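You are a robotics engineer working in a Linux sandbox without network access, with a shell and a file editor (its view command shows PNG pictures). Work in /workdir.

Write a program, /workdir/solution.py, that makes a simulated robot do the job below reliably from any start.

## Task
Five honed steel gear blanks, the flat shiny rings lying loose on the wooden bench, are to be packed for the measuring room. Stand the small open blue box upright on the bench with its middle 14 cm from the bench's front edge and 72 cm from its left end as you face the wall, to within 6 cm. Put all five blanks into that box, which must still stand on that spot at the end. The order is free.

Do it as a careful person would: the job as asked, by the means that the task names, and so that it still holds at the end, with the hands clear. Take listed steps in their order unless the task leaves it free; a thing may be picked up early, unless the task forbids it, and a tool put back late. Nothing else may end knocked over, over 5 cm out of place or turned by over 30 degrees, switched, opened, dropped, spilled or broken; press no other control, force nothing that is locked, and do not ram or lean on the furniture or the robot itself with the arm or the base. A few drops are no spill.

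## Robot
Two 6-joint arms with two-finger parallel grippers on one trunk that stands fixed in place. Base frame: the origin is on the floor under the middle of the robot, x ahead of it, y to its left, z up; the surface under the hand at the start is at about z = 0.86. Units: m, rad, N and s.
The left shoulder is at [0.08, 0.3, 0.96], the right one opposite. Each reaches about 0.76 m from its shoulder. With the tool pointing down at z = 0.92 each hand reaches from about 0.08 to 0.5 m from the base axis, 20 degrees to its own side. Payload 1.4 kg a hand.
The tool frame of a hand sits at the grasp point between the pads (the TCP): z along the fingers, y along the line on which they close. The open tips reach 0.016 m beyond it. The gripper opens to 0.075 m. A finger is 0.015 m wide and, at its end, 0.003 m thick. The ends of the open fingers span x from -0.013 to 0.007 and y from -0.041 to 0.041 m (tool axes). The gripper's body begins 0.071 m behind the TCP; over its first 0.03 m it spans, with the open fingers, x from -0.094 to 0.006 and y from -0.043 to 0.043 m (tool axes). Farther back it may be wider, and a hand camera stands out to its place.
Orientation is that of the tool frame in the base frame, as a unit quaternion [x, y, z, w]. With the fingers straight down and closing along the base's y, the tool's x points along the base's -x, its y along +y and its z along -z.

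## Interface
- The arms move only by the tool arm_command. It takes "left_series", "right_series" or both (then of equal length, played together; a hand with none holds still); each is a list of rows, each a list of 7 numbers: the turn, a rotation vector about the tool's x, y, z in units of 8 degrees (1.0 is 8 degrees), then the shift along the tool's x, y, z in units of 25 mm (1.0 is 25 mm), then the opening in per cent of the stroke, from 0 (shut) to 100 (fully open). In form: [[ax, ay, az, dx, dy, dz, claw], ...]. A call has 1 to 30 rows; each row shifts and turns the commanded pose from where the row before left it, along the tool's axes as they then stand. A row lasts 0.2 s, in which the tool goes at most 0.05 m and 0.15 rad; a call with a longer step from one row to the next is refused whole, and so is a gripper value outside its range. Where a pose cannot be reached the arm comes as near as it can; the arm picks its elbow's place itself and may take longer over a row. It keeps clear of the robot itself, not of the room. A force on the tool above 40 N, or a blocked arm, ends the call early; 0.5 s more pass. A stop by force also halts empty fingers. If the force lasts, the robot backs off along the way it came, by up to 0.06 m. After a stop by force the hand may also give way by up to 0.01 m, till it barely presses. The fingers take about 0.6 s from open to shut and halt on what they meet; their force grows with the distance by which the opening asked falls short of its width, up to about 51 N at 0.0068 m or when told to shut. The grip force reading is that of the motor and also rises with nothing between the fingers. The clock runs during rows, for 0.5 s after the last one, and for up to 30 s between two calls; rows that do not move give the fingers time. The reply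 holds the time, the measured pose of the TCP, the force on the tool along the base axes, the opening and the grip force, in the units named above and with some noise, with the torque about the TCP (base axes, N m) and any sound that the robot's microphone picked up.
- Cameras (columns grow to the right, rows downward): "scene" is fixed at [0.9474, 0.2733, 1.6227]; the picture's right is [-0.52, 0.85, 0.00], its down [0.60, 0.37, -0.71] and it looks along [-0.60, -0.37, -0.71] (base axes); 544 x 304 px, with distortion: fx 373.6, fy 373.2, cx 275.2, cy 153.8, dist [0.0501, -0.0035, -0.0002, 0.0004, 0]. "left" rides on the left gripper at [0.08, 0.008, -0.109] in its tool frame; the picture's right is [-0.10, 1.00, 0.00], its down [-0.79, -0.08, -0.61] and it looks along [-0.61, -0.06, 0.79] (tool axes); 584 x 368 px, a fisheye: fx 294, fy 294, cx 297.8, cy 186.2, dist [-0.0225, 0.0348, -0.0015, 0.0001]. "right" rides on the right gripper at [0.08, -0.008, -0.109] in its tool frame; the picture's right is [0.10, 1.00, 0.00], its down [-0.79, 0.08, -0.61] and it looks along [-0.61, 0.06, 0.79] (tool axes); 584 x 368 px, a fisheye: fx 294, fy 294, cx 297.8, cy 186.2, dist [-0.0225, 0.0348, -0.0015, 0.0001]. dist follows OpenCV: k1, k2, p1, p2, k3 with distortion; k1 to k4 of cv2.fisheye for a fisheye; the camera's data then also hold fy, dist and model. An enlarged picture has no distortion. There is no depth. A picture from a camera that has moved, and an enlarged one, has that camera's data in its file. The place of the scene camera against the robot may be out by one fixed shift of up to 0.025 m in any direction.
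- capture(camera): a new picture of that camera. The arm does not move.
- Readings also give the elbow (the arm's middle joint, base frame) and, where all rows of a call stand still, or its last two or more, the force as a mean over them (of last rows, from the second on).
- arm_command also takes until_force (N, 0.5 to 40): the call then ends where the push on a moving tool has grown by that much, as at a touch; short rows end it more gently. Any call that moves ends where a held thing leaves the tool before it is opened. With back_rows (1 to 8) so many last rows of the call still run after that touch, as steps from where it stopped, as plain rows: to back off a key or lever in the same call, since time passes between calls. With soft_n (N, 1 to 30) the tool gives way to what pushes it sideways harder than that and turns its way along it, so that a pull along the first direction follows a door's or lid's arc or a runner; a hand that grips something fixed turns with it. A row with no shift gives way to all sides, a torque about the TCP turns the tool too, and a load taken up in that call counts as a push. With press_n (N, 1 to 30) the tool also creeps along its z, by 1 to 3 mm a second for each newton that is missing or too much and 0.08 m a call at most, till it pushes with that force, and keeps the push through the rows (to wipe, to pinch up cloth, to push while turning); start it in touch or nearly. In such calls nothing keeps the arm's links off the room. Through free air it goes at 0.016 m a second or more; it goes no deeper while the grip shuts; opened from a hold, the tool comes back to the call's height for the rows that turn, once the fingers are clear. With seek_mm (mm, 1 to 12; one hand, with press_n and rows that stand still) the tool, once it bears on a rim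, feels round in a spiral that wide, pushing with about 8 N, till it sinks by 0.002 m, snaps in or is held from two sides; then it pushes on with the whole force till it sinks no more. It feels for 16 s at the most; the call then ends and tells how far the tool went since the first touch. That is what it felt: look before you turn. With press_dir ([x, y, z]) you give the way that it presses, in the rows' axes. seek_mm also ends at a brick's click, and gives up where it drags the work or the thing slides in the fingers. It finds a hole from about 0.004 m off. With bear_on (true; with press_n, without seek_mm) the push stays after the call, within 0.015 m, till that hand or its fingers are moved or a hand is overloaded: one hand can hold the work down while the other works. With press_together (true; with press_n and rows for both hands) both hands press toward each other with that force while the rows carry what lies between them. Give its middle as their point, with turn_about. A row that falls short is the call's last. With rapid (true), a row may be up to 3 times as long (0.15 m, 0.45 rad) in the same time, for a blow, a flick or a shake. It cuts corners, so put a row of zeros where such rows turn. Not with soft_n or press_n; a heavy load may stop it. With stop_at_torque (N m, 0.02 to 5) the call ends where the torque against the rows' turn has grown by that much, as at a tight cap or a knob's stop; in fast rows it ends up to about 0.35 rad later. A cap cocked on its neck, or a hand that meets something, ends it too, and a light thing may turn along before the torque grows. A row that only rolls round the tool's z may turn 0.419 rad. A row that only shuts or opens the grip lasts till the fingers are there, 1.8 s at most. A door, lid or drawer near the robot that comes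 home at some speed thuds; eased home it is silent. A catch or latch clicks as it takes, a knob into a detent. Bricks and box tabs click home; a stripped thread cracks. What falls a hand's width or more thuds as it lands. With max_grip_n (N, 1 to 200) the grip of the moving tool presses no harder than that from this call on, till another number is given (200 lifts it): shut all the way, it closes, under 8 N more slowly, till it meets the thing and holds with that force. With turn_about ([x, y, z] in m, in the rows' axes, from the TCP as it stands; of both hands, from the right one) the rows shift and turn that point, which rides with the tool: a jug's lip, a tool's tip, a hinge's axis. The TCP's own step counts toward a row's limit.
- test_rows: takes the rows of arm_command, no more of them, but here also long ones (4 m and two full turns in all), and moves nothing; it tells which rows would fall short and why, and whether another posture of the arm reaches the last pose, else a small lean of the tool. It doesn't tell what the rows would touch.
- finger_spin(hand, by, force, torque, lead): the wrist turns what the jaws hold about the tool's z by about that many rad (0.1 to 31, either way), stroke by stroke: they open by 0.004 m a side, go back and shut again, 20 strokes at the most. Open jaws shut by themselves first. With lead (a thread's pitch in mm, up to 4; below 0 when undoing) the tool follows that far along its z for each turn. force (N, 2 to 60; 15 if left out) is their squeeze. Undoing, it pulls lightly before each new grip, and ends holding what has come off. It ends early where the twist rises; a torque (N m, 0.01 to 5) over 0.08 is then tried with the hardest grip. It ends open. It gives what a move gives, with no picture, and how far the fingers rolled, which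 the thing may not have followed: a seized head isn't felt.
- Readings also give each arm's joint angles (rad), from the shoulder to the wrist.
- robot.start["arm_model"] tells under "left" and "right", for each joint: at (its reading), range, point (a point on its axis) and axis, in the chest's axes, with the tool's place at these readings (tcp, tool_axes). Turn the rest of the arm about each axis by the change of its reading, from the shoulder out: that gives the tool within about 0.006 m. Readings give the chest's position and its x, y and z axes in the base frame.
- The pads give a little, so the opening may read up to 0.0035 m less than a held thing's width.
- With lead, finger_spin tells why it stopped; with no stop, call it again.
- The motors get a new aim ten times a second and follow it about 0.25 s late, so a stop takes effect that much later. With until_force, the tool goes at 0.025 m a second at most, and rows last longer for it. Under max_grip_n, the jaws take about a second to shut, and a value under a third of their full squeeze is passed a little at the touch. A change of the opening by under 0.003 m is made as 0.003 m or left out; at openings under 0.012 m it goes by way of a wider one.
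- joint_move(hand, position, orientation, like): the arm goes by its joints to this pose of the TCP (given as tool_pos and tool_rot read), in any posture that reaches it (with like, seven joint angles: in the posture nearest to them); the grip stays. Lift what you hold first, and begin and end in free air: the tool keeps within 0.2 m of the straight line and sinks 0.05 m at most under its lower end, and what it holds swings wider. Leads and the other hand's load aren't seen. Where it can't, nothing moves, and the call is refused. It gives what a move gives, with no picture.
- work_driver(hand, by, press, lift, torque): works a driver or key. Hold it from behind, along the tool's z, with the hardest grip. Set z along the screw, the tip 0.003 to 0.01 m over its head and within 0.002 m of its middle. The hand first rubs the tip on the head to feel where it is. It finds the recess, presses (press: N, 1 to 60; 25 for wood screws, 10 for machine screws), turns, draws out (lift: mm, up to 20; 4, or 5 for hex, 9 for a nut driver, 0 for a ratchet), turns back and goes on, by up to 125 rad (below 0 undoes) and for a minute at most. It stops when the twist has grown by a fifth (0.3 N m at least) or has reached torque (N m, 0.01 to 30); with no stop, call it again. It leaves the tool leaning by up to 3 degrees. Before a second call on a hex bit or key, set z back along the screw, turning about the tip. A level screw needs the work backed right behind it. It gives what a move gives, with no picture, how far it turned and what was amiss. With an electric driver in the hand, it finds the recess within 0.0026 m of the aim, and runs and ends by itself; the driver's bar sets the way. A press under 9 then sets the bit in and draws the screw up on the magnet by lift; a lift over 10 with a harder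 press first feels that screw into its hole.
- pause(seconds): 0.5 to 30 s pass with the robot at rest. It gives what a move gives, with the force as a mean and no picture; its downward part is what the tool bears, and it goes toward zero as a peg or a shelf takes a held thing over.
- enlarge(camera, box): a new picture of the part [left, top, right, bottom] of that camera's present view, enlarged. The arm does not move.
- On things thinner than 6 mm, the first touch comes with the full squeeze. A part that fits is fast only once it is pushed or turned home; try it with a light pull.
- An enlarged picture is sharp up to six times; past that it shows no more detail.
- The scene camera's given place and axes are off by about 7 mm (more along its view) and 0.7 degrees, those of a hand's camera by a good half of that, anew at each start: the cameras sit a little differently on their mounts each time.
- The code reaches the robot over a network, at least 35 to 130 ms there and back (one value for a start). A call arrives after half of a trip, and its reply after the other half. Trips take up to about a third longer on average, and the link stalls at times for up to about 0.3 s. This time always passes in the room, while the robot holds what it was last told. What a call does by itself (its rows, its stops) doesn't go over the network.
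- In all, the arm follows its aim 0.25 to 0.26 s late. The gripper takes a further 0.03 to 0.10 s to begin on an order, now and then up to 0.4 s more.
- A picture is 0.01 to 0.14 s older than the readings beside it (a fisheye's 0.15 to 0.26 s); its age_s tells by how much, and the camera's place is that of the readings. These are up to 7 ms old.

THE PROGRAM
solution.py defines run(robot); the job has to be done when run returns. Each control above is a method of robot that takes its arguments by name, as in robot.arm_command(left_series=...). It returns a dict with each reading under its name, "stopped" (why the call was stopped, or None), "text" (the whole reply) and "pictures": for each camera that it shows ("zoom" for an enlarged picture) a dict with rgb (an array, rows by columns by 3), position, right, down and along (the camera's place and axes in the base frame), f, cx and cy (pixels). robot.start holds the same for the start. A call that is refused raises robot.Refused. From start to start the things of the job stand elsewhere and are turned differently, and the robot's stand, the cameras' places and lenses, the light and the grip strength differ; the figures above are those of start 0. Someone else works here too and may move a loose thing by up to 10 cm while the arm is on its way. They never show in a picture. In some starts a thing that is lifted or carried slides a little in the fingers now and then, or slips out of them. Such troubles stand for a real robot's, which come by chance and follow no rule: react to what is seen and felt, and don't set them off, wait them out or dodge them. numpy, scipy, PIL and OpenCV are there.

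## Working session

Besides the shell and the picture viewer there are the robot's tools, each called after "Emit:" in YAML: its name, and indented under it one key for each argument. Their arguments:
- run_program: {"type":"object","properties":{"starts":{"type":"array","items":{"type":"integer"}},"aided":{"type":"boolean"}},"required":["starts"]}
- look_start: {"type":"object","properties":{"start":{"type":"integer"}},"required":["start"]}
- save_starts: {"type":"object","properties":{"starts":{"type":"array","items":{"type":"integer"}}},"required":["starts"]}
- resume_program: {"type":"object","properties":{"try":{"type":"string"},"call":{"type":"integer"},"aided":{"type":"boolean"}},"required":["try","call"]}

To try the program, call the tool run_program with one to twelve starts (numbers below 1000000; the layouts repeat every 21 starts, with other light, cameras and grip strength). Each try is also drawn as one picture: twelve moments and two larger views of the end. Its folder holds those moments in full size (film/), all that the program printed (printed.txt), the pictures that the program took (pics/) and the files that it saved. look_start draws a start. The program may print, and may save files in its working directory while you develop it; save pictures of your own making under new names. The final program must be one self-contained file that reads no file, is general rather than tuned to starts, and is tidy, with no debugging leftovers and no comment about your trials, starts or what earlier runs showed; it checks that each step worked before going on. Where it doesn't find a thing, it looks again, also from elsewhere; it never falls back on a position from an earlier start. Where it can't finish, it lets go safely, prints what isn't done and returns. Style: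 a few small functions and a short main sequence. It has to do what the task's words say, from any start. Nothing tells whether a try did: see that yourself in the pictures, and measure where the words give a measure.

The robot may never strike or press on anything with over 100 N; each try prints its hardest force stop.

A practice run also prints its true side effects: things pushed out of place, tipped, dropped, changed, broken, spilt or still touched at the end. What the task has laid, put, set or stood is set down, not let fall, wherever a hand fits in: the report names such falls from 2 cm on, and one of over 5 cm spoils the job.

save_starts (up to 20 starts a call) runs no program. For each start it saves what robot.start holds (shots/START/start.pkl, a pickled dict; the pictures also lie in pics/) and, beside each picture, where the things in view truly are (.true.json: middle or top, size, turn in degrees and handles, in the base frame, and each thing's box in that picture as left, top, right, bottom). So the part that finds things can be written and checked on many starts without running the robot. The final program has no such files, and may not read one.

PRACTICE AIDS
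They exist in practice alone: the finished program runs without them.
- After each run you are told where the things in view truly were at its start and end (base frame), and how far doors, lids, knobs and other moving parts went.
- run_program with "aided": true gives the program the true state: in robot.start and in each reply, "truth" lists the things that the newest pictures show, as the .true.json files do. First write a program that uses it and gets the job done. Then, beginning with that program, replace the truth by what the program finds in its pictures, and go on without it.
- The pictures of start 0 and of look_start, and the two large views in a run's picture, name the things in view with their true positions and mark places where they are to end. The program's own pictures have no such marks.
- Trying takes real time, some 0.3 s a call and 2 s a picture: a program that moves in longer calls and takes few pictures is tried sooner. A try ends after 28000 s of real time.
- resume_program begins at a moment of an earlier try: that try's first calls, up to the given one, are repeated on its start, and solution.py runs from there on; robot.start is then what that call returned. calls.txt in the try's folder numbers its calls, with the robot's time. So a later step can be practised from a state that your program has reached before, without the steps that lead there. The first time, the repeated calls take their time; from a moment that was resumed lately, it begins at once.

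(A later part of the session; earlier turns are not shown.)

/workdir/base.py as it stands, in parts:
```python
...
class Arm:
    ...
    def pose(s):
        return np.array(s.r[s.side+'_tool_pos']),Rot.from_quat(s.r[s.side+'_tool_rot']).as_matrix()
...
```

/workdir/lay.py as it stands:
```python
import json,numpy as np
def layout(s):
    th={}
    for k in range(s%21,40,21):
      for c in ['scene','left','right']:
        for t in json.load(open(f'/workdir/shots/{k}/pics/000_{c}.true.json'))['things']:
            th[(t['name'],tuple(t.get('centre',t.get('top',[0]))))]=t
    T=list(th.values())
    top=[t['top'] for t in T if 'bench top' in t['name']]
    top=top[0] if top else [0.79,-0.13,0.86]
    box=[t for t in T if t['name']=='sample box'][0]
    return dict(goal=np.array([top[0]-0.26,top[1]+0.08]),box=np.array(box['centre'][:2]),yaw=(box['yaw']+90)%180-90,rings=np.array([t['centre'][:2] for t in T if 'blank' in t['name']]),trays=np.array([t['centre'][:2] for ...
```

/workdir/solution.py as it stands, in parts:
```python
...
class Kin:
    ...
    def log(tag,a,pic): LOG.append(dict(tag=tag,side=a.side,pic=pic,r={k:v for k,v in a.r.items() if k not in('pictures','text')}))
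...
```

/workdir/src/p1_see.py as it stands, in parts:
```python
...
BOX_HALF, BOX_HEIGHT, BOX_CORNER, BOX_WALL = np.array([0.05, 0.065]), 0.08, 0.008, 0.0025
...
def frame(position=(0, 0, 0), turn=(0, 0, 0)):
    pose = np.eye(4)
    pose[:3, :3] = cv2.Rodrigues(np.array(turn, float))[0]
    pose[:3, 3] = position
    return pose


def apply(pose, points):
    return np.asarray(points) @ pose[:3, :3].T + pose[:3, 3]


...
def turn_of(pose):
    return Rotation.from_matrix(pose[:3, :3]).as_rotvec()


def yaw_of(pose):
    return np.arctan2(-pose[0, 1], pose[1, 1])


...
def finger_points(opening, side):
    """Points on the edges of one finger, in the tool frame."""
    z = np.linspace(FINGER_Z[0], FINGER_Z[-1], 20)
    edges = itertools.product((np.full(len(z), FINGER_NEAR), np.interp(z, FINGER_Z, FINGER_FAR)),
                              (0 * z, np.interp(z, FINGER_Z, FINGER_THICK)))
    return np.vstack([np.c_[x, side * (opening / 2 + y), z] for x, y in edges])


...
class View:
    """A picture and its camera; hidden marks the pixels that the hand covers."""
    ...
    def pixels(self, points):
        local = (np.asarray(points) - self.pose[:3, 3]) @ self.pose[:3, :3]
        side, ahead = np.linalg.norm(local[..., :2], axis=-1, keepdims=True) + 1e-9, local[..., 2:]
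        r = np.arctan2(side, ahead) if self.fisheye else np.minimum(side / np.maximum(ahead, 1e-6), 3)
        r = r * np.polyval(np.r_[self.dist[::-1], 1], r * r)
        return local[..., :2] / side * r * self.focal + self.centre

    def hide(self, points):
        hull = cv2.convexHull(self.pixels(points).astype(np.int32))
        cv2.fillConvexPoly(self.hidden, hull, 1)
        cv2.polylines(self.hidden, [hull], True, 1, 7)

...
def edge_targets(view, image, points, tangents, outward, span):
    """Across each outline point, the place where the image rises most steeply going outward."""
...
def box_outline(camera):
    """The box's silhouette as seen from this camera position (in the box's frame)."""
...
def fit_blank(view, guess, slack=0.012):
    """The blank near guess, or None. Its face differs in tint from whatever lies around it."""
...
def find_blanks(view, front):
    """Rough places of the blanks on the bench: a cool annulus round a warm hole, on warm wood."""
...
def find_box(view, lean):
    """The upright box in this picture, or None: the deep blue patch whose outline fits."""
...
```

View /workdir/viz/a.png

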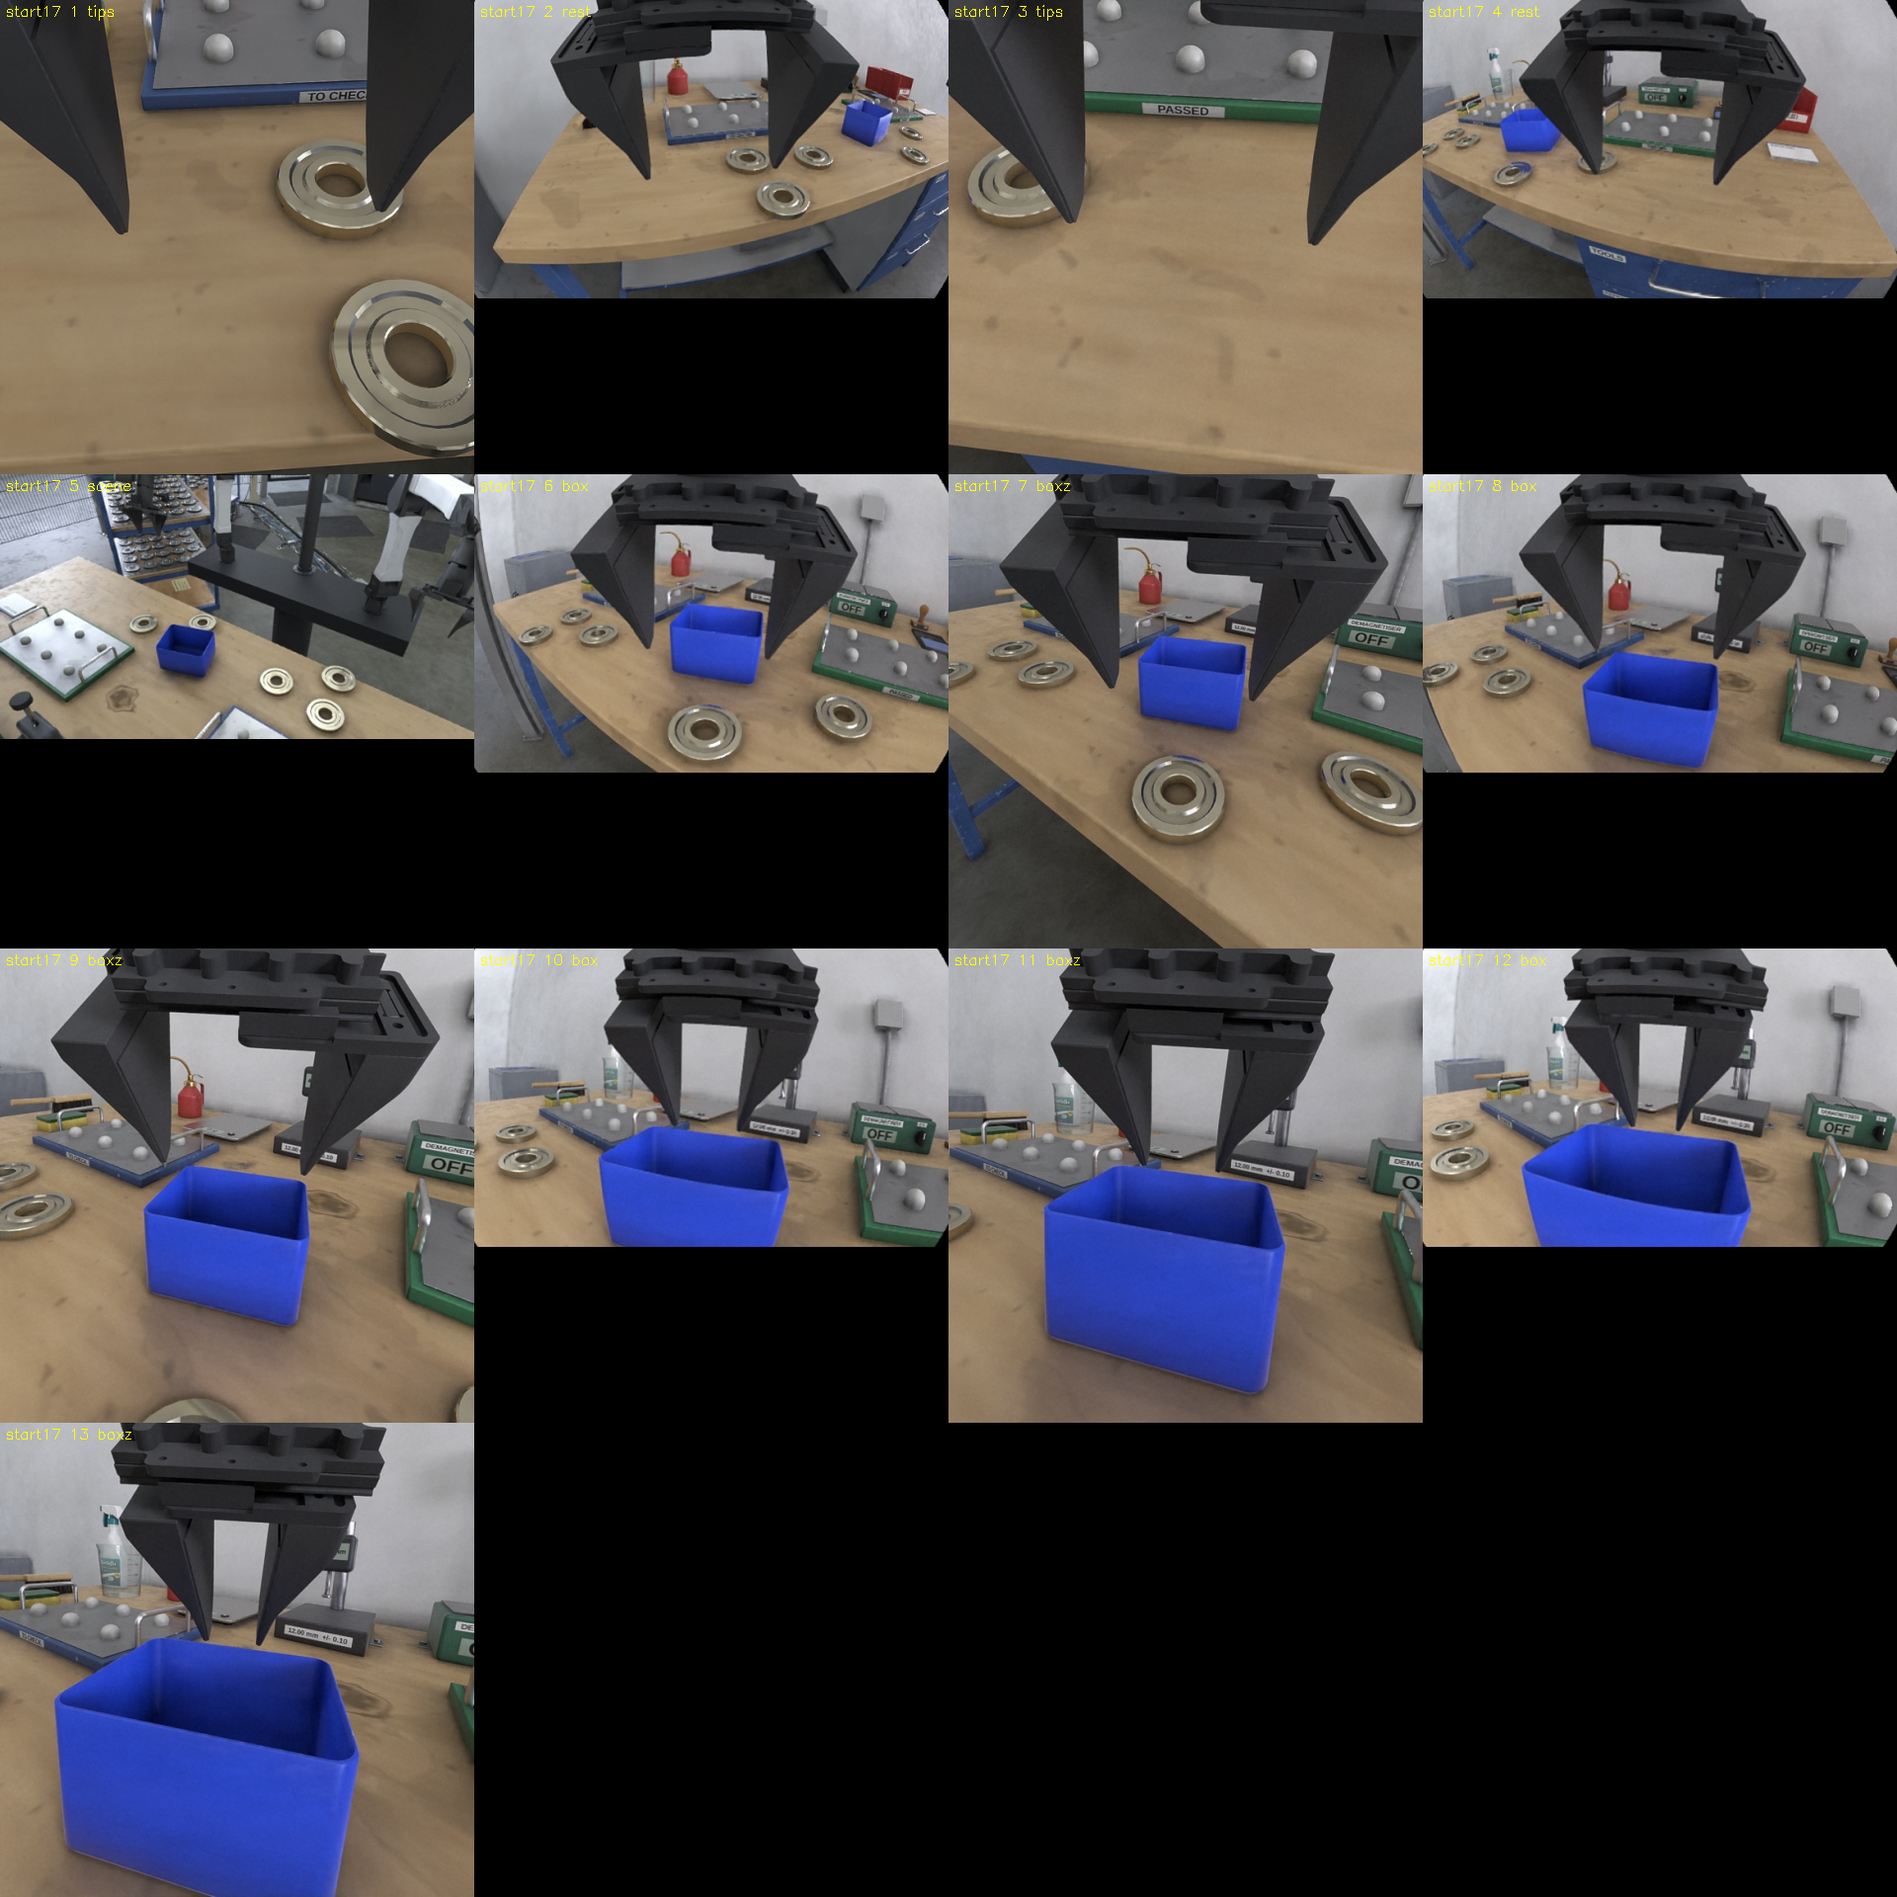

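```bash
cd /workdir && cat > t_hand.py <<'E'
import sys,time,pickle;sys.path.insert(0,'src')
from p1_see import *
from lay import layout
np.set_printoptions(precision=4,suppress=True,linewidth=170)
def toolpose(l):
    s=l['side'];return frame(l['r'][s+'_tool_pos'],Rotation.from_quat(l['r'][s+'_tool_rot']).as_rotvec())
def draw(im,v,pose,outline,col=(0,255,0)):
    pts=outline(apply(np.linalg.inv(pose),v.pose[:3,3]))[0]
    for p in v.pixels(apply(pose,pts)):
        if np.all(abs(p)<3000): cv2.circle(im,tuple(np.round(p*16).astype(int)),12,col,-1,cv2.LINE_AA,4)
def mkview(l):
    v=View(l['pic']);T=toolpose(l);w=l['r'][l['side']+'_grip_width']
    for s in(-1,1): v.hide(apply(T,finger_points(w,s)))
    return v
if __name__=='__main__':
  ims=[]
  for s in (17,18,33,35):
    L=pickle.load(open(f'runs/006_start{s}/log.pkl','rb'));lay=layout(s)
    for l in L:
        if l['tag'] in('box','boxz','rest'):
            v=mkview(l);t=time.time();b=find_box(v,0.08);t=time.time()-t
            im=l['pic']['rgb'][:,:,::-1].copy();im[v.hidden>0]//=2
            if b is not None:
                print(s,l['tag'],'%.2f %.1f'%(v.score,t),b[:3,3]-[*lay['box'],0.86],np.degrees(turn_of(b@frame(turn=(0,0,-yaw_of(b)))))[:2].round(1),round((np.degrees(yaw_of(b))-lay['yaw']+90)%180-90,1), 'tcp err',(apply(np.linalg.inv(b),toolpose(l)[:3,3])).round(4))
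                draw(im,v,b,box_outline)
            else: print(s,l['tag'],v.score)
            if s==18 and l['tag']=='boxz':ims.append(im[::-1,::-1])
  cv2.imwrite('viz/a.png',np.hstack(ims))
E
python t_hand.py
```

```text
17 rest 0.98 0.2 [-0.0115 -0.007  -0.0065] [ 3.5 -1. ] -1.4 tcp err [-0.1093  0.5871  0.1582]
17 rest 1.00 0.2 [ 0.0079 -0.0245 -0.02  ] [-5.   0.5] -4.2 tcp err [-0.3811 -0.3214  0.1625]
17 box 0.86 0.1 [0.0158 0.0025 0.0004] [ 0.1 -0.2] 0.5 tcp err [-0.2166 -0.0207  0.1599]
17 boxz 0.99 0.2 [0.0159 0.0025 0.0007] [-0.3 -0.5] -0.2 tcp err [-0.216  -0.0247  0.16  ]
17 box 0.99 0.2 [ 0.0132  0.0067 -0.    ] [ 0.2 -0. ] -0.4 tcp err [-0.0979 -0.013   0.1623]
17 boxz 0.97 0.2 [0.013  0.0068 0.0004] [0.  0.1] -0.5 tcp err [-0.0983 -0.0135  0.1616]
17 box 0.97 0.1 [0.0103 0.0085 0.0005] [ 0.4 -0.9] -0.9 tcp err [-0.0425 -0.0104  0.1274]
17 boxz 0.90 0.2 [0.0117 0.0092 0.0015] [ 0.6 -0.4] -0.6 tcp err [-0.0451 -0.0096  0.1262]
17 box 1.00 0.1 [ 0.0091  0.0091 -0.0001] [ 0.5 -1.4] -1.2 tcp err [-0.0097 -0.0069  0.1207]
17 boxz 0.89 0.2 [ 0.0104  0.0099 -0.    ] [ 0.9 -0.9] -0.8 tcp err [-0.0121 -0.0061  0.1207]
18 rest 1.00 0.1 [-0.0221 -0.0433 -0.0161] [1.3 2.5] -4.0 tcp err [0.3424 0.5257 0.1707]
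18 rest 1.00 0.1 [-0.0151 -0.0208  0.013 ] [-8.4  1.2] 87.7 tcp err [0.0275 0.4835 0.1019]
18 box 0.97 0.1 [0.0076 0.0058 0.0049] [ 1.7 -0.2] 1.0 tcp err [-0.1668  0.1318  0.1595]
18 boxz 0.99 0.2 [0.0076 0.0062 0.005 ] [ 1.6 -0.7] 0.5 tcp err [-0.1679  0.1289  0.1608]
18 box 0.99 0.1 [0.0049 0.0049 0.0024] [ 1.8 -1.1] 0.2 tcp err [-0.0685  0.0512  0.1645]
18 boxz 0.98 0.2 [0.0048 0.0052 0.0027] [ 1.4 -1. ] 0.2 tcp err [-0.0697  0.0506  0.164 ]
18 box 0.95 0.1 [0.0024 0.0021 0.0022] [ 1.8 -1.4] 0.9 tcp err [-0.0238  0.018   0.1258]
18 boxz 0.83 0.2 [0.0028 0.0036 0.0025] [ 1.1 -1.2] 0.1 tcp err [-0.0271  0.017   0.1253]
18 box 0.95 0.1 [0.     0.0018 0.0011] [ 1.4 -0.9] -0.6 tcp err [-0.0004 -0.0012  0.1182]
18 boxz 0.87 0.2 [0.0005 0.0022 0.0013] [ 1.8 -1.2] 0.1 tcp err [-0.0001 -0.0011  0.1181]
33 rest 0.92 0.1 [ 0.0158  0.0205 -0.0002] [ 3.4 -0.5] 2.4 tcp err [-0.3684  0.6562  0.1468]
33 rest 0
33 box 0.97 0.1 [ 0.0044  0.0023 -0.0186] [1.5 2.1] -2.5 tcp err [-0.2103 -0.0418  0.1728]
33 boxz 0.97 0.1 [ 0.004   0.0029 -0.0186] [1.6 2.2] -2.6 tcp err [-0.21   -0.0425  0.1725]
33 box 0.97 0.1 [-0.0039  0.0064 -0.0207] [2.5 3.8] -1.6 tcp err [-0.0865 -0.0141  0.1794]
33 boxz 0.97 0.2 [-0.0021  0.0067 -0.0204] [2.6 4.6] -1.3 tcp err [-0.0911 -0.0138  0.1777]
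33 box 1.00 0.1 [ 0.0042  0.0072 -0.0117] [2.8 2.2] -1.3 tcp err [-0.039  -0.0062  0.1417]
33 boxz 0.91 0.2 [ 0.0056  0.0075 -0.012 ] [3.  2.9] -1.1 tcp err [-0.0421 -0.0057  0.1414]
35 rest 0.95 0.1 [ 0.0101 -0.0019  0.0087] [ 1.5 -0.7] -2.1 tcp err [0.1902 0.5183 0.1637]
35 rest 1.00 0.3 [ 0.0143 -0.0117  0.0232] [1.6 2.6] -6.4 tcp err [-0.6045  0.0114  0.1555]
35 box 0.97 0.1 [-0.0069 -0.0179 -0.023 ] [-0.2  5.3] -2.8 tcp err [-0.1685  0.1112  0.1681]
35 boxz 0.97 0.1 [-0.0073 -0.0178 -0.0222] [-0.2  5.8] -2.1 tcp err [-0.1676  0.1138  0.166 ]
```

View /workdir/viz/a.png

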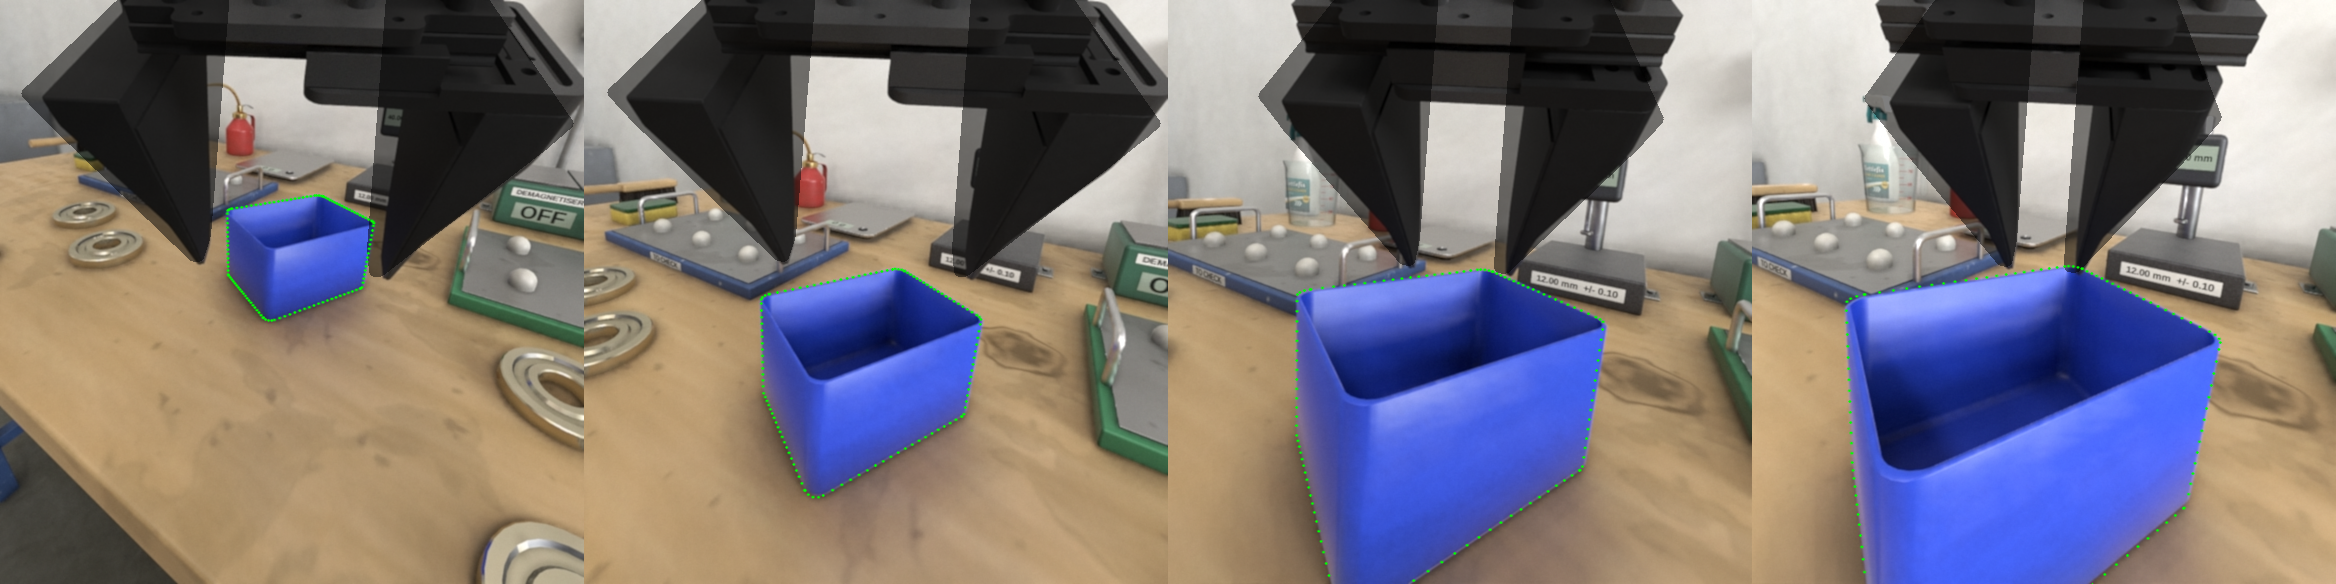

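```bash
cd /workdir && cat > t_boxdim.py <<'E'
import p1path
from t_hand import *
import p1_see
from scipy.optimize import least_squares
data=[]
for s in (17,18,33,35):
    L=pickle.load(open(f'runs/006_start{s}/log.pkl','rb'))
    for l in L:
        if l['tag']=='boxz':
            v=mkview(l);b=find_box(v,0.08)
            pts,tan,out=box_outline(apply(np.linalg.inv(b),v.pose[:3,3]))
            for name,img in (('blue',-np.minimum(v.blueness,1.0)),):
                tg,n,st,vis=edge_targets(v,img,apply(b,pts),tan@b[:3,:3].T,out@b[:3,:3].T,6)
                k=st>0.1
                data.append((v,b,pts[k],tg[k],n[k]))
def res(x):
    R=[]
    for i,(v,b,pts,tg,n) in enumerate(data):
        p=pts.copy();f=p[:,2]/0.08
        lip=(f>0.99)
        p[:,:2]*=1+(x[1]*(1-f)[:,None]+np.array([0,x[2]])+x[3]*lip[:,None])/BOX_HALF
        c=(abs(pts[:,0])>0.0421)&(abs(pts[:,1])>0.0571)
        d=(abs(pts[c,:2])-(BOX_HALF-0.008))/0.008
        p[c,:2]+=np.sign(pts[c,:2])*(d-1)*x[4]
        p[:,2]*=1+x[0]/0.08
        B=b@frame(x[6+6*i:9+6*i],x[9+6*i:12+6*i])
        R.append(np.sum((v.pixels(apply(B,p))-tg)*n,1)+x[5])
    return np.concatenate(R)
x0=np.zeros(6+6*len(data));print(np.std(res(x0)))
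r=least_squares(res,x0,loss='soft_l1',f_scale=0.5,x_scale=0.001)
print(r.x[:6],np.std(r.fun),np.median(abs(r.fun)));print(r.x[6:].reshape(-1,6))
l=[l for l in pickle.load(open(f'runs/006_start18/log.pkl','rb')) if l['tag']=='boxz'][-1]
cv2.imwrite('viz/a.png',cv2.resize(l['pic']['rgb'][::-1,::-1,::-1][250:584,80:500],None,fx=3,fy=3,interpolation=cv2.INTER_CUBIC))
E
echo "import sys;sys.path.insert(0,'/workdir/src')" > p1path.py; python t_boxdim.py
```

```text
0.9458583324817736
[-0.0046 -0.0004 -0.0002 -0.0006  0.0029  0.4734] 0.4946500342087684 0.18704014742059433
[[-0.0038 -0.0005  0.0049 -0.0019 -0.03   -0.0079]
 [-0.0039 -0.0006  0.0056 -0.0059 -0.0222 -0.0102]
 [-0.0042 -0.0006  0.0053 -0.0088 -0.011  -0.0103]
 [-0.0035 -0.0006  0.0056 -0.0108 -0.0054 -0.0045]
 [-0.0058  0.004   0.0066  0.0021 -0.014   0.0053]
 [-0.0038  0.0021  0.0063  0.0022 -0.0069  0.0018]
 [-0.0033  0.0014  0.0055  0.0019 -0.0057 -0.    ]
 [-0.0018  0.0007  0.0053  0.0048  0.0044 -0.0004]
 [-0.0047 -0.0003  0.0052  0.0144 -0.0171  0.0106]
 [-0.0041 -0.0007  0.0057 -0.0052 -0.0169 -0.0086]
 [-0.0042 -0.0006  0.0055 -0.0079 -0.0099 -0.006 ]
 [-0.0036  0.0024  0.005  -0.0016 -0.0298  0.0017]]
```

```bash
cd /workdir && cat > t_ring.py <<'E'
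from t_hand import *
ims=[]
for d,s in (('005',1),('005',11),('005',13),('005',26),('004',7)):
    L=pickle.load(open(f'runs/{d}_start{s}/log.pkl','rb'));lay=layout(s)
    for l in L:
        if l['tag'] in('ring',):
            v=mkview(l);t=time.time();B=find_blanks(v,lay['goal'][0]-0.14);t=time.time()-t
            im=l['pic']['rgb'][:,:,::-1].copy();im[v.hidden>0]//=2
            o=[]
            for b,sc in zip(B,v.scores):
                e=np.linalg.norm(lay['rings']-b,axis=1);i=e.argmin()
                v.score=0;f=fit_blank(v,frame((*b,BENCH+THICK)))
                dist=np.linalg.norm(b-v.pose[:2,3])
                if f is not None: draw(im,v,f,blank_outline)
                o.append('%s%.2f/%.2f d%.2f'%('!!' if e[i]>0.04 else '',sc,v.score,dist)+('' if f is None or dist>0.25 else ' %s %s'%(((f[:3,3]-[*lay['rings'][i],0.872])*1000).round(),np.degrees(turn_of(f))[:2].round(1))))
            print(s,' | '.join(o))
            ims.append(cv2.resize(im[::-1,::-1],(400,400)))
ims=ims[:20]
cv2.imwrite('viz/b.png',np.vstack([np.hstack(ims[i:i+5]) for i in range(0,20,5)]))
E
python t_ring.py
```

```text
1 0.19/1.00 d0.31 | 0.17/0.97 d0.18 [ 4.  4. -4.] [ 1.  -1.1] | 0.06/0.98 d0.29
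1 0.19/0.83 d0.12 [ 4.  4. -3.] [ 0.7 -0.7] | 0.16/0.95 d0.25 [ 5.  3. -5.] [-0.1 -0.1] | 0.12/0.98 d0.25
1 0.19/0.85 d0.12 [ 3.  4. -3.] [ 1.4 -1.2] | !!0.07/0.17 d0.56
1 0.20/0.88 d0.13 [ 4.  2. -3.] [ 0.3 -0.4]
1 0.20/0.94 d0.17 [ 4.  2. -5.] [ 0.2 -0.5] | 0.19/0.95 d0.18 [ 4.  2. -3.] [ 1.1 -1. ] | 0.13/0.67 d0.05 [ 6.  3. -7.] [2.2 2.6]
1 0.20/0.83 d0.13 [ 4.  3. -2.] [ 0.7 -1. ]
1 0.20/0.81 d0.12 [ 3.  2. -2.] [ 1.2 -1. ]
1 0.20/0.93 d0.13 [ 5.  2. -2.] [ 0.4 -0.5]
1 0.19/0.94 d0.18 [ 5.  2. -3.] [ 0.5 -1.5] | 0.11/0.93 d0.50
1 0.20/0.86 d0.12 [ 5.  2. -2.] [ 0.3 -0.8]
1 0.20/0.85 d0.12 [ 4.  2. -2.] [ 0.7 -1.6]
1 0.20/0.93 d0.13 [ 5.  0. -2.] [-0.2 -0.4]
1 0.18/0.93 d0.17 [ -4.  -0. -12.] [1.3 2.1] | 0.08/1.00 d0.25 [ -9.  -0. -14.] [1.5 3.1]
1 0.19/0.77 d0.11 [-0. -1. -9.] [1.  2.4] | 0.14/0.97 d0.20 [ -2.  -2. -14.] [0.9 2.5] | !!0.10/0.24 d0.53
1 0.19/0.80 d0.11 [-0.  1. -8.] [1.9 2.4] | 0.14/0.87 d0.17 [ -3.  -1. -12.] [1.1 2.8]
1 0.18/0.86 d0.12 [  1.  -1. -10.] [0.5 2.2] | !!0.08/0.30 d0.55
1 0.19/0.92 d0.17 [ -3.   1. -10.] [1.8 2. ] | 0.18/0.66 d0.09 [-3.  2. -6.] [2.5 2.2]
1 0.18/0.85 d0.12 [ 0. -1. -9.] [1.5 2.2]
1 0.19/0.76 d0.11 [-0.  1. -7.] [2.  2.3]
1 0.19/0.84 d0.12 [ 3. -1. -8.] [0.7 1.4]
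11 0.19/1.00 d0.30 | 0.18/0.99 d0.27 | 0.18/0.94 d0.18 [ 5.  3. -2.] [ 0.8 -1.6]
11 0.19/0.84 d0.12 [ 4.  0. -3.] [ 0.4 -1.7] | 0.16/0.91 d0.22 [ 2.  1. -2.] [ 0.1 -0.7]
11 0.20/0.81 d0.12 [ 4.  2. -2.] [ 1.3 -1.6]
11 0.20/0.87 d0.13 [ 4.  2. -1.] [-0.  -1.3] | 0.07/0.94 d0.24 [ 6.  1. -0.] [ 0.5 -1.6]
11 0.19/0.93 d0.17 [ 5. -0. -3.] [ 0.  -1.3] | 0.18/0.95 d0.18 [ 5.  0. -2.] [ 0.6 -1.7] | 0.17/0.64 d0.07 [ 4.  1. -4.] [ 1.1 -1.2]
11 0.20/0.82 d0.12 [ 4. -0. -2.] [ 0.4 -1.7]
11 0.20/0.80 d0.12 [ 4.  1. -2.] [ 1.2 -1.7]
11 0.21/0.87 d0.13 [ 4.  2. -1.] [ 0.1 -1.3] | 0.07/0.91 d0.18 [ 5.  0. -2.] [-0.7 -0.8]
11 0.19/0.93 d0.23 [ 5.  0. -1.] [ 0.3 -1.6] | 0.18/0.95 d0.17 [ 5. -1. -2.] [ 0.3 -1.8]
11 0.20/0.87 d0.12 [ 5. -0. -3.] [-0.1 -1.7]
11 0.20/0.82 d0.12 [ 3. -1. -2.] [ 0.6 -1.7]
11 0.20/0.91 d0.13 [ 4. -1. -1.] [-0.7 -1.1]
11 0.15/0.98 d0.19 [11.  7.  2.] [ 1.9 -5.5]
11 0.17/0.82 d0.14 [ 8.  9. -0.] [ 2.4 -5.9]
11 0.17/0.83 d0.13 [ 5.  9. -3.] [ 2.  -4.5]
11 0.17/0.85 d0.15 [9. 9. 3.] [ 2.5 -6.9]
11 0.19/0.96 d0.19 [14. -1.  2.] [ 1.1 -5.8]
11 0.19/0.89 d0.14 [10.  4.  1.] [ 1.3 -5.9]
11 0.19/0.85 d0.13 [ 7.  5. -2.] [ 1.5 -4.8]
11 0.18/0.81 d0.14 [10.  4.  3.] [ 1.3 -7.3]
13 0.19/0.93 d0.37 | 0.18/0.98 d0.19 [ 6. -3.  6.] [ 0.1 -2.1] | 0.16/0.99 d0.36
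13 0.19/0.86 d0.13 [ 4. -1.  5.] [-0.1 -2.6] | !!0.08/0.46 d0.43
13 0.19/0.87 d0.13 [ 5. -2.  4.] [ 0.2 -2.4]
13 0.18/0.85 d0.15 [ 2. -1.  6.] [-0.2 -2.8] | !!0.07/0.45 d0.51
13 0.19/0.96 d0.19 [ 8. -6.  5.] [-0.4 -2.6] | 0.17/0.98 d0.23 [ 6. -6.  6.] [-1.3 -1.9]
13 0.19/0.82 d0.14 [ 6. -2.  6.] [-0.2 -2.8]
13 0.19/0.88 d0.13 [ 7. -3.  5.] [ 0.  -2.5]
13 0.17/0.93 d0.15 [ 3. -1.  8.] [-0.3 -2.6]
13 0.19/0.95 d0.19 [  5. -10.   7.] [-0.9 -2. ] | !!0.09/0.90 d0.49
13 0.20/0.88 d0.14 [ 3. -6.  7.] [-1.3 -2.2]
13 0.19/0.89 d0.13 [ 5. -7.  6.] [-0.8 -2.3]
13 0.18/0.91 d0.15 [ 2. -5.  8.] [-2.2 -2.4]
13 0.17/0.89 d0.18 [5. 5. 2.] [ 1.2 -3.1] | 0.13/0.94 d0.47
13 0.18/0.76 d0.13 [ 4. -0.  1.] [ 0.5 -3.7]
13 0.18/0.79 d0.12 [ 7.  1. -1.] [ 0.9 -4.1] | 0.06/0.89 d0.26
13 0.19/0.85 d0.13 [-0.  3.  2.] [ 0.2 -3.2]
13 0.16/0.72 d0.06 [11. -3. -1.] [-2.4 -6. ] | 0.13/0.90 d0.20 [12.  1. 13.] [ 0.8 -4.9]
13 0.20/0.78 d0.13 [ 5. -4.  2.] [ 0.2 -4.2]
13 0.18/0.76 d0.13 [11. -2.  7.] [ 0.3 -4.6]
13 0.20/0.82 d0.13 [0. 1. 3.] [ 0.3 -3.8]
26 0.19/0.89 d0.19 [11.  2. -5.] [-0.1 -1.7] | 0.16/0.95 d0.34
26 0.20/0.81 d0.13 [12. -3. -5.] [-0.9 -2.5]
26 0.19/0.82 d0.13 [14.  3. -7.] [-0.4 -3.2]
26 0.19/0.81 d0.14 [ 7. -5. -4.] [-1.1 -1.7] | !!0.16/0.48 d0.39
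26 0.19/0.96 d0.18 [11. -3. -6.] [ 0.1 -2.1]
26 0.20/0.79 d0.13 [12. -6. -5.] [-1.1 -2.3]
26 0.20/0.82 d0.12 [14. -0. -7.] [-0.7 -3.1] | !!0.07/0.17 d0.39
26 0.19/0.86 d0.13 [ 5. -7. -3.] [-1.  -1.5]
26 0.18/0.91 d0.18 [  5. -12.  -6.] [-1.9 -1.3] | !!0.11/0.97 d0.52
26 0.20/0.83 d0.13 [  7. -13.  -5.] [-2.7 -1.4]
26 0.20/0.87 d0.12 [ 11. -11.  -6.] [-2.5 -2.5]
26 0.19/0.89 d0.14 [ -0. -13.  -3.] [-2.5 -0.7]
26 0.18/0.93 d0.18 [ 9. -4. -5.] [-0.3 -1.7]
26 0.20/0.76 d0.13 [ 9. -1. -5.] [-0. -2.]
26 0.19/0.83 d0.12 [ 8.  2. -7.] [-0.5 -1.2] | 0.14/0.89 d0.24 [ 2. -7. -1.] [-0.9 -0.2]
26 0.20/0.84 d0.14 [ 9. -1. -2.] [ 0.2 -3.1]
26 0.19/0.94 d0.18 [ 9. -6. -5.] [-0.3 -2.3]
26 0.20/0.82 d0.13 [ 9. -1. -4.] [-0.2 -2.2]
26 0.20/0.74 d0.12 [ 8.  2. -6.] [-0.5 -1.4]
26 0.20/0.84 d0.13 [ 9. -2. -2.] [ 0.2 -3.9]
7 0.15/0.92 d0.47 | !!0.15/0.99 d0.40 | 0.14/0.95 d0.26
7 
7 
7 
7 !!0.06/0.69 d0.38
7 0.20/1.00 d0.25 | 0.19/1.00 d0.15 [13.  1. -7.] [ 0.5 -4. ] | 0.18/1.00 d0.26
7 0.20/0.99 d0.21 [ 7. -1. -3.] [ 1.3 -4.2]
7 0.14/0.97 d0.19 [ 6. -1. -4.] [ 1.3 -4.3]
7 
7 0.15/0.93 d0.16 [ 8.  0. -8.] [ 1.7 -3.2] | 0.11/0.89 d0.24 [2. 7. 1.] [ 2.3 -4.6]
7 0.17/0.96 d0.18 [ -7.   2. -20.] [2.6 2.1] | !!0.12/1.00 d0.30 | 0.12/0.98 d0.42 | !!0.10/0.34 d0.63
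7 0.17/0.92 d0.13 [  1.   4. -16.] [3.5 2.7] | !!0.09/0.43 d0.59 | !!0.09/0.35 d0.53 | !!0.06/0.44 d0.45
7 0.16/0.90 d0.11 [  3.   3. -14.] [3.5 2.8] | !!0.09/0.33 d0.48 | !!0.08/0.45 d0.41 | !!0.07/0.36 d0.42 | !!0.07/0.56 d0.58 | !!0.07/0.45 d0.55
7 0.16/0.92 d0.12 [ -4.   5. -14.] [3.2 3.3] | !!0.10/0.54 d0.54
7 !!0.19/0.44 d0.65 | 0.18/0.90 d0.13 [  5.   2. -15.] [3.3 2.2] | !!0.09/0.38 d0.59
7 0.18/1.00 d0.42 | 0.18/1.00 d0.19 [ -2.   3. -18.] [4.1 2. ] | !!0.08/0.43 d0.86 | !!0.06/0.89 d0.57
7 0.18/1.00 d0.13 [  4.   3. -15.] [4.1 2. ]
7 0.17/1.00 d0.12 [  6.   1. -13.] [4.1 2. ] | !!0.07/0.63 d0.36
7 0.18/1.00 d0.13 [  0.   4. -13.] [4.2 2.7] | !!0.12/0.27 d0.39 | !!0.10/0.51 d0.33 | !!0.09/0.39 d0.38
7 0.18/1.00 d0.13 [  7.   1. -14.] [3.8 1.7] | !!0.10/0.39 d0.52
7 0.18/1.00 d0.14 [ 13. -10.   2.] [ 0.6 -4.5] | 0.16/0.88 d0.38 | 0.14/0.99 d0.26 | 0.11/0.94 d0.32 | !!0.08/0.81 d0.55
7 0.20/0.95 d0.08 [10. -7. -1.] [-0.6 -5.4]
7 0.19/0.86 d0.07 [10. -6. -3.] [-0.2 -5.4]
7 0.19/0.90 d0.08 [ 9. -7. -0.] [ 1.2 -5.1]
7 0.19/0.99 d0.10 [10. -8. -2.] [-0.3 -4.2] | 0.14/0.95 d0.23 [ 13. -11.  11.] [ 0.6 -4.8] | !!0.08/0.48 d0.37
```

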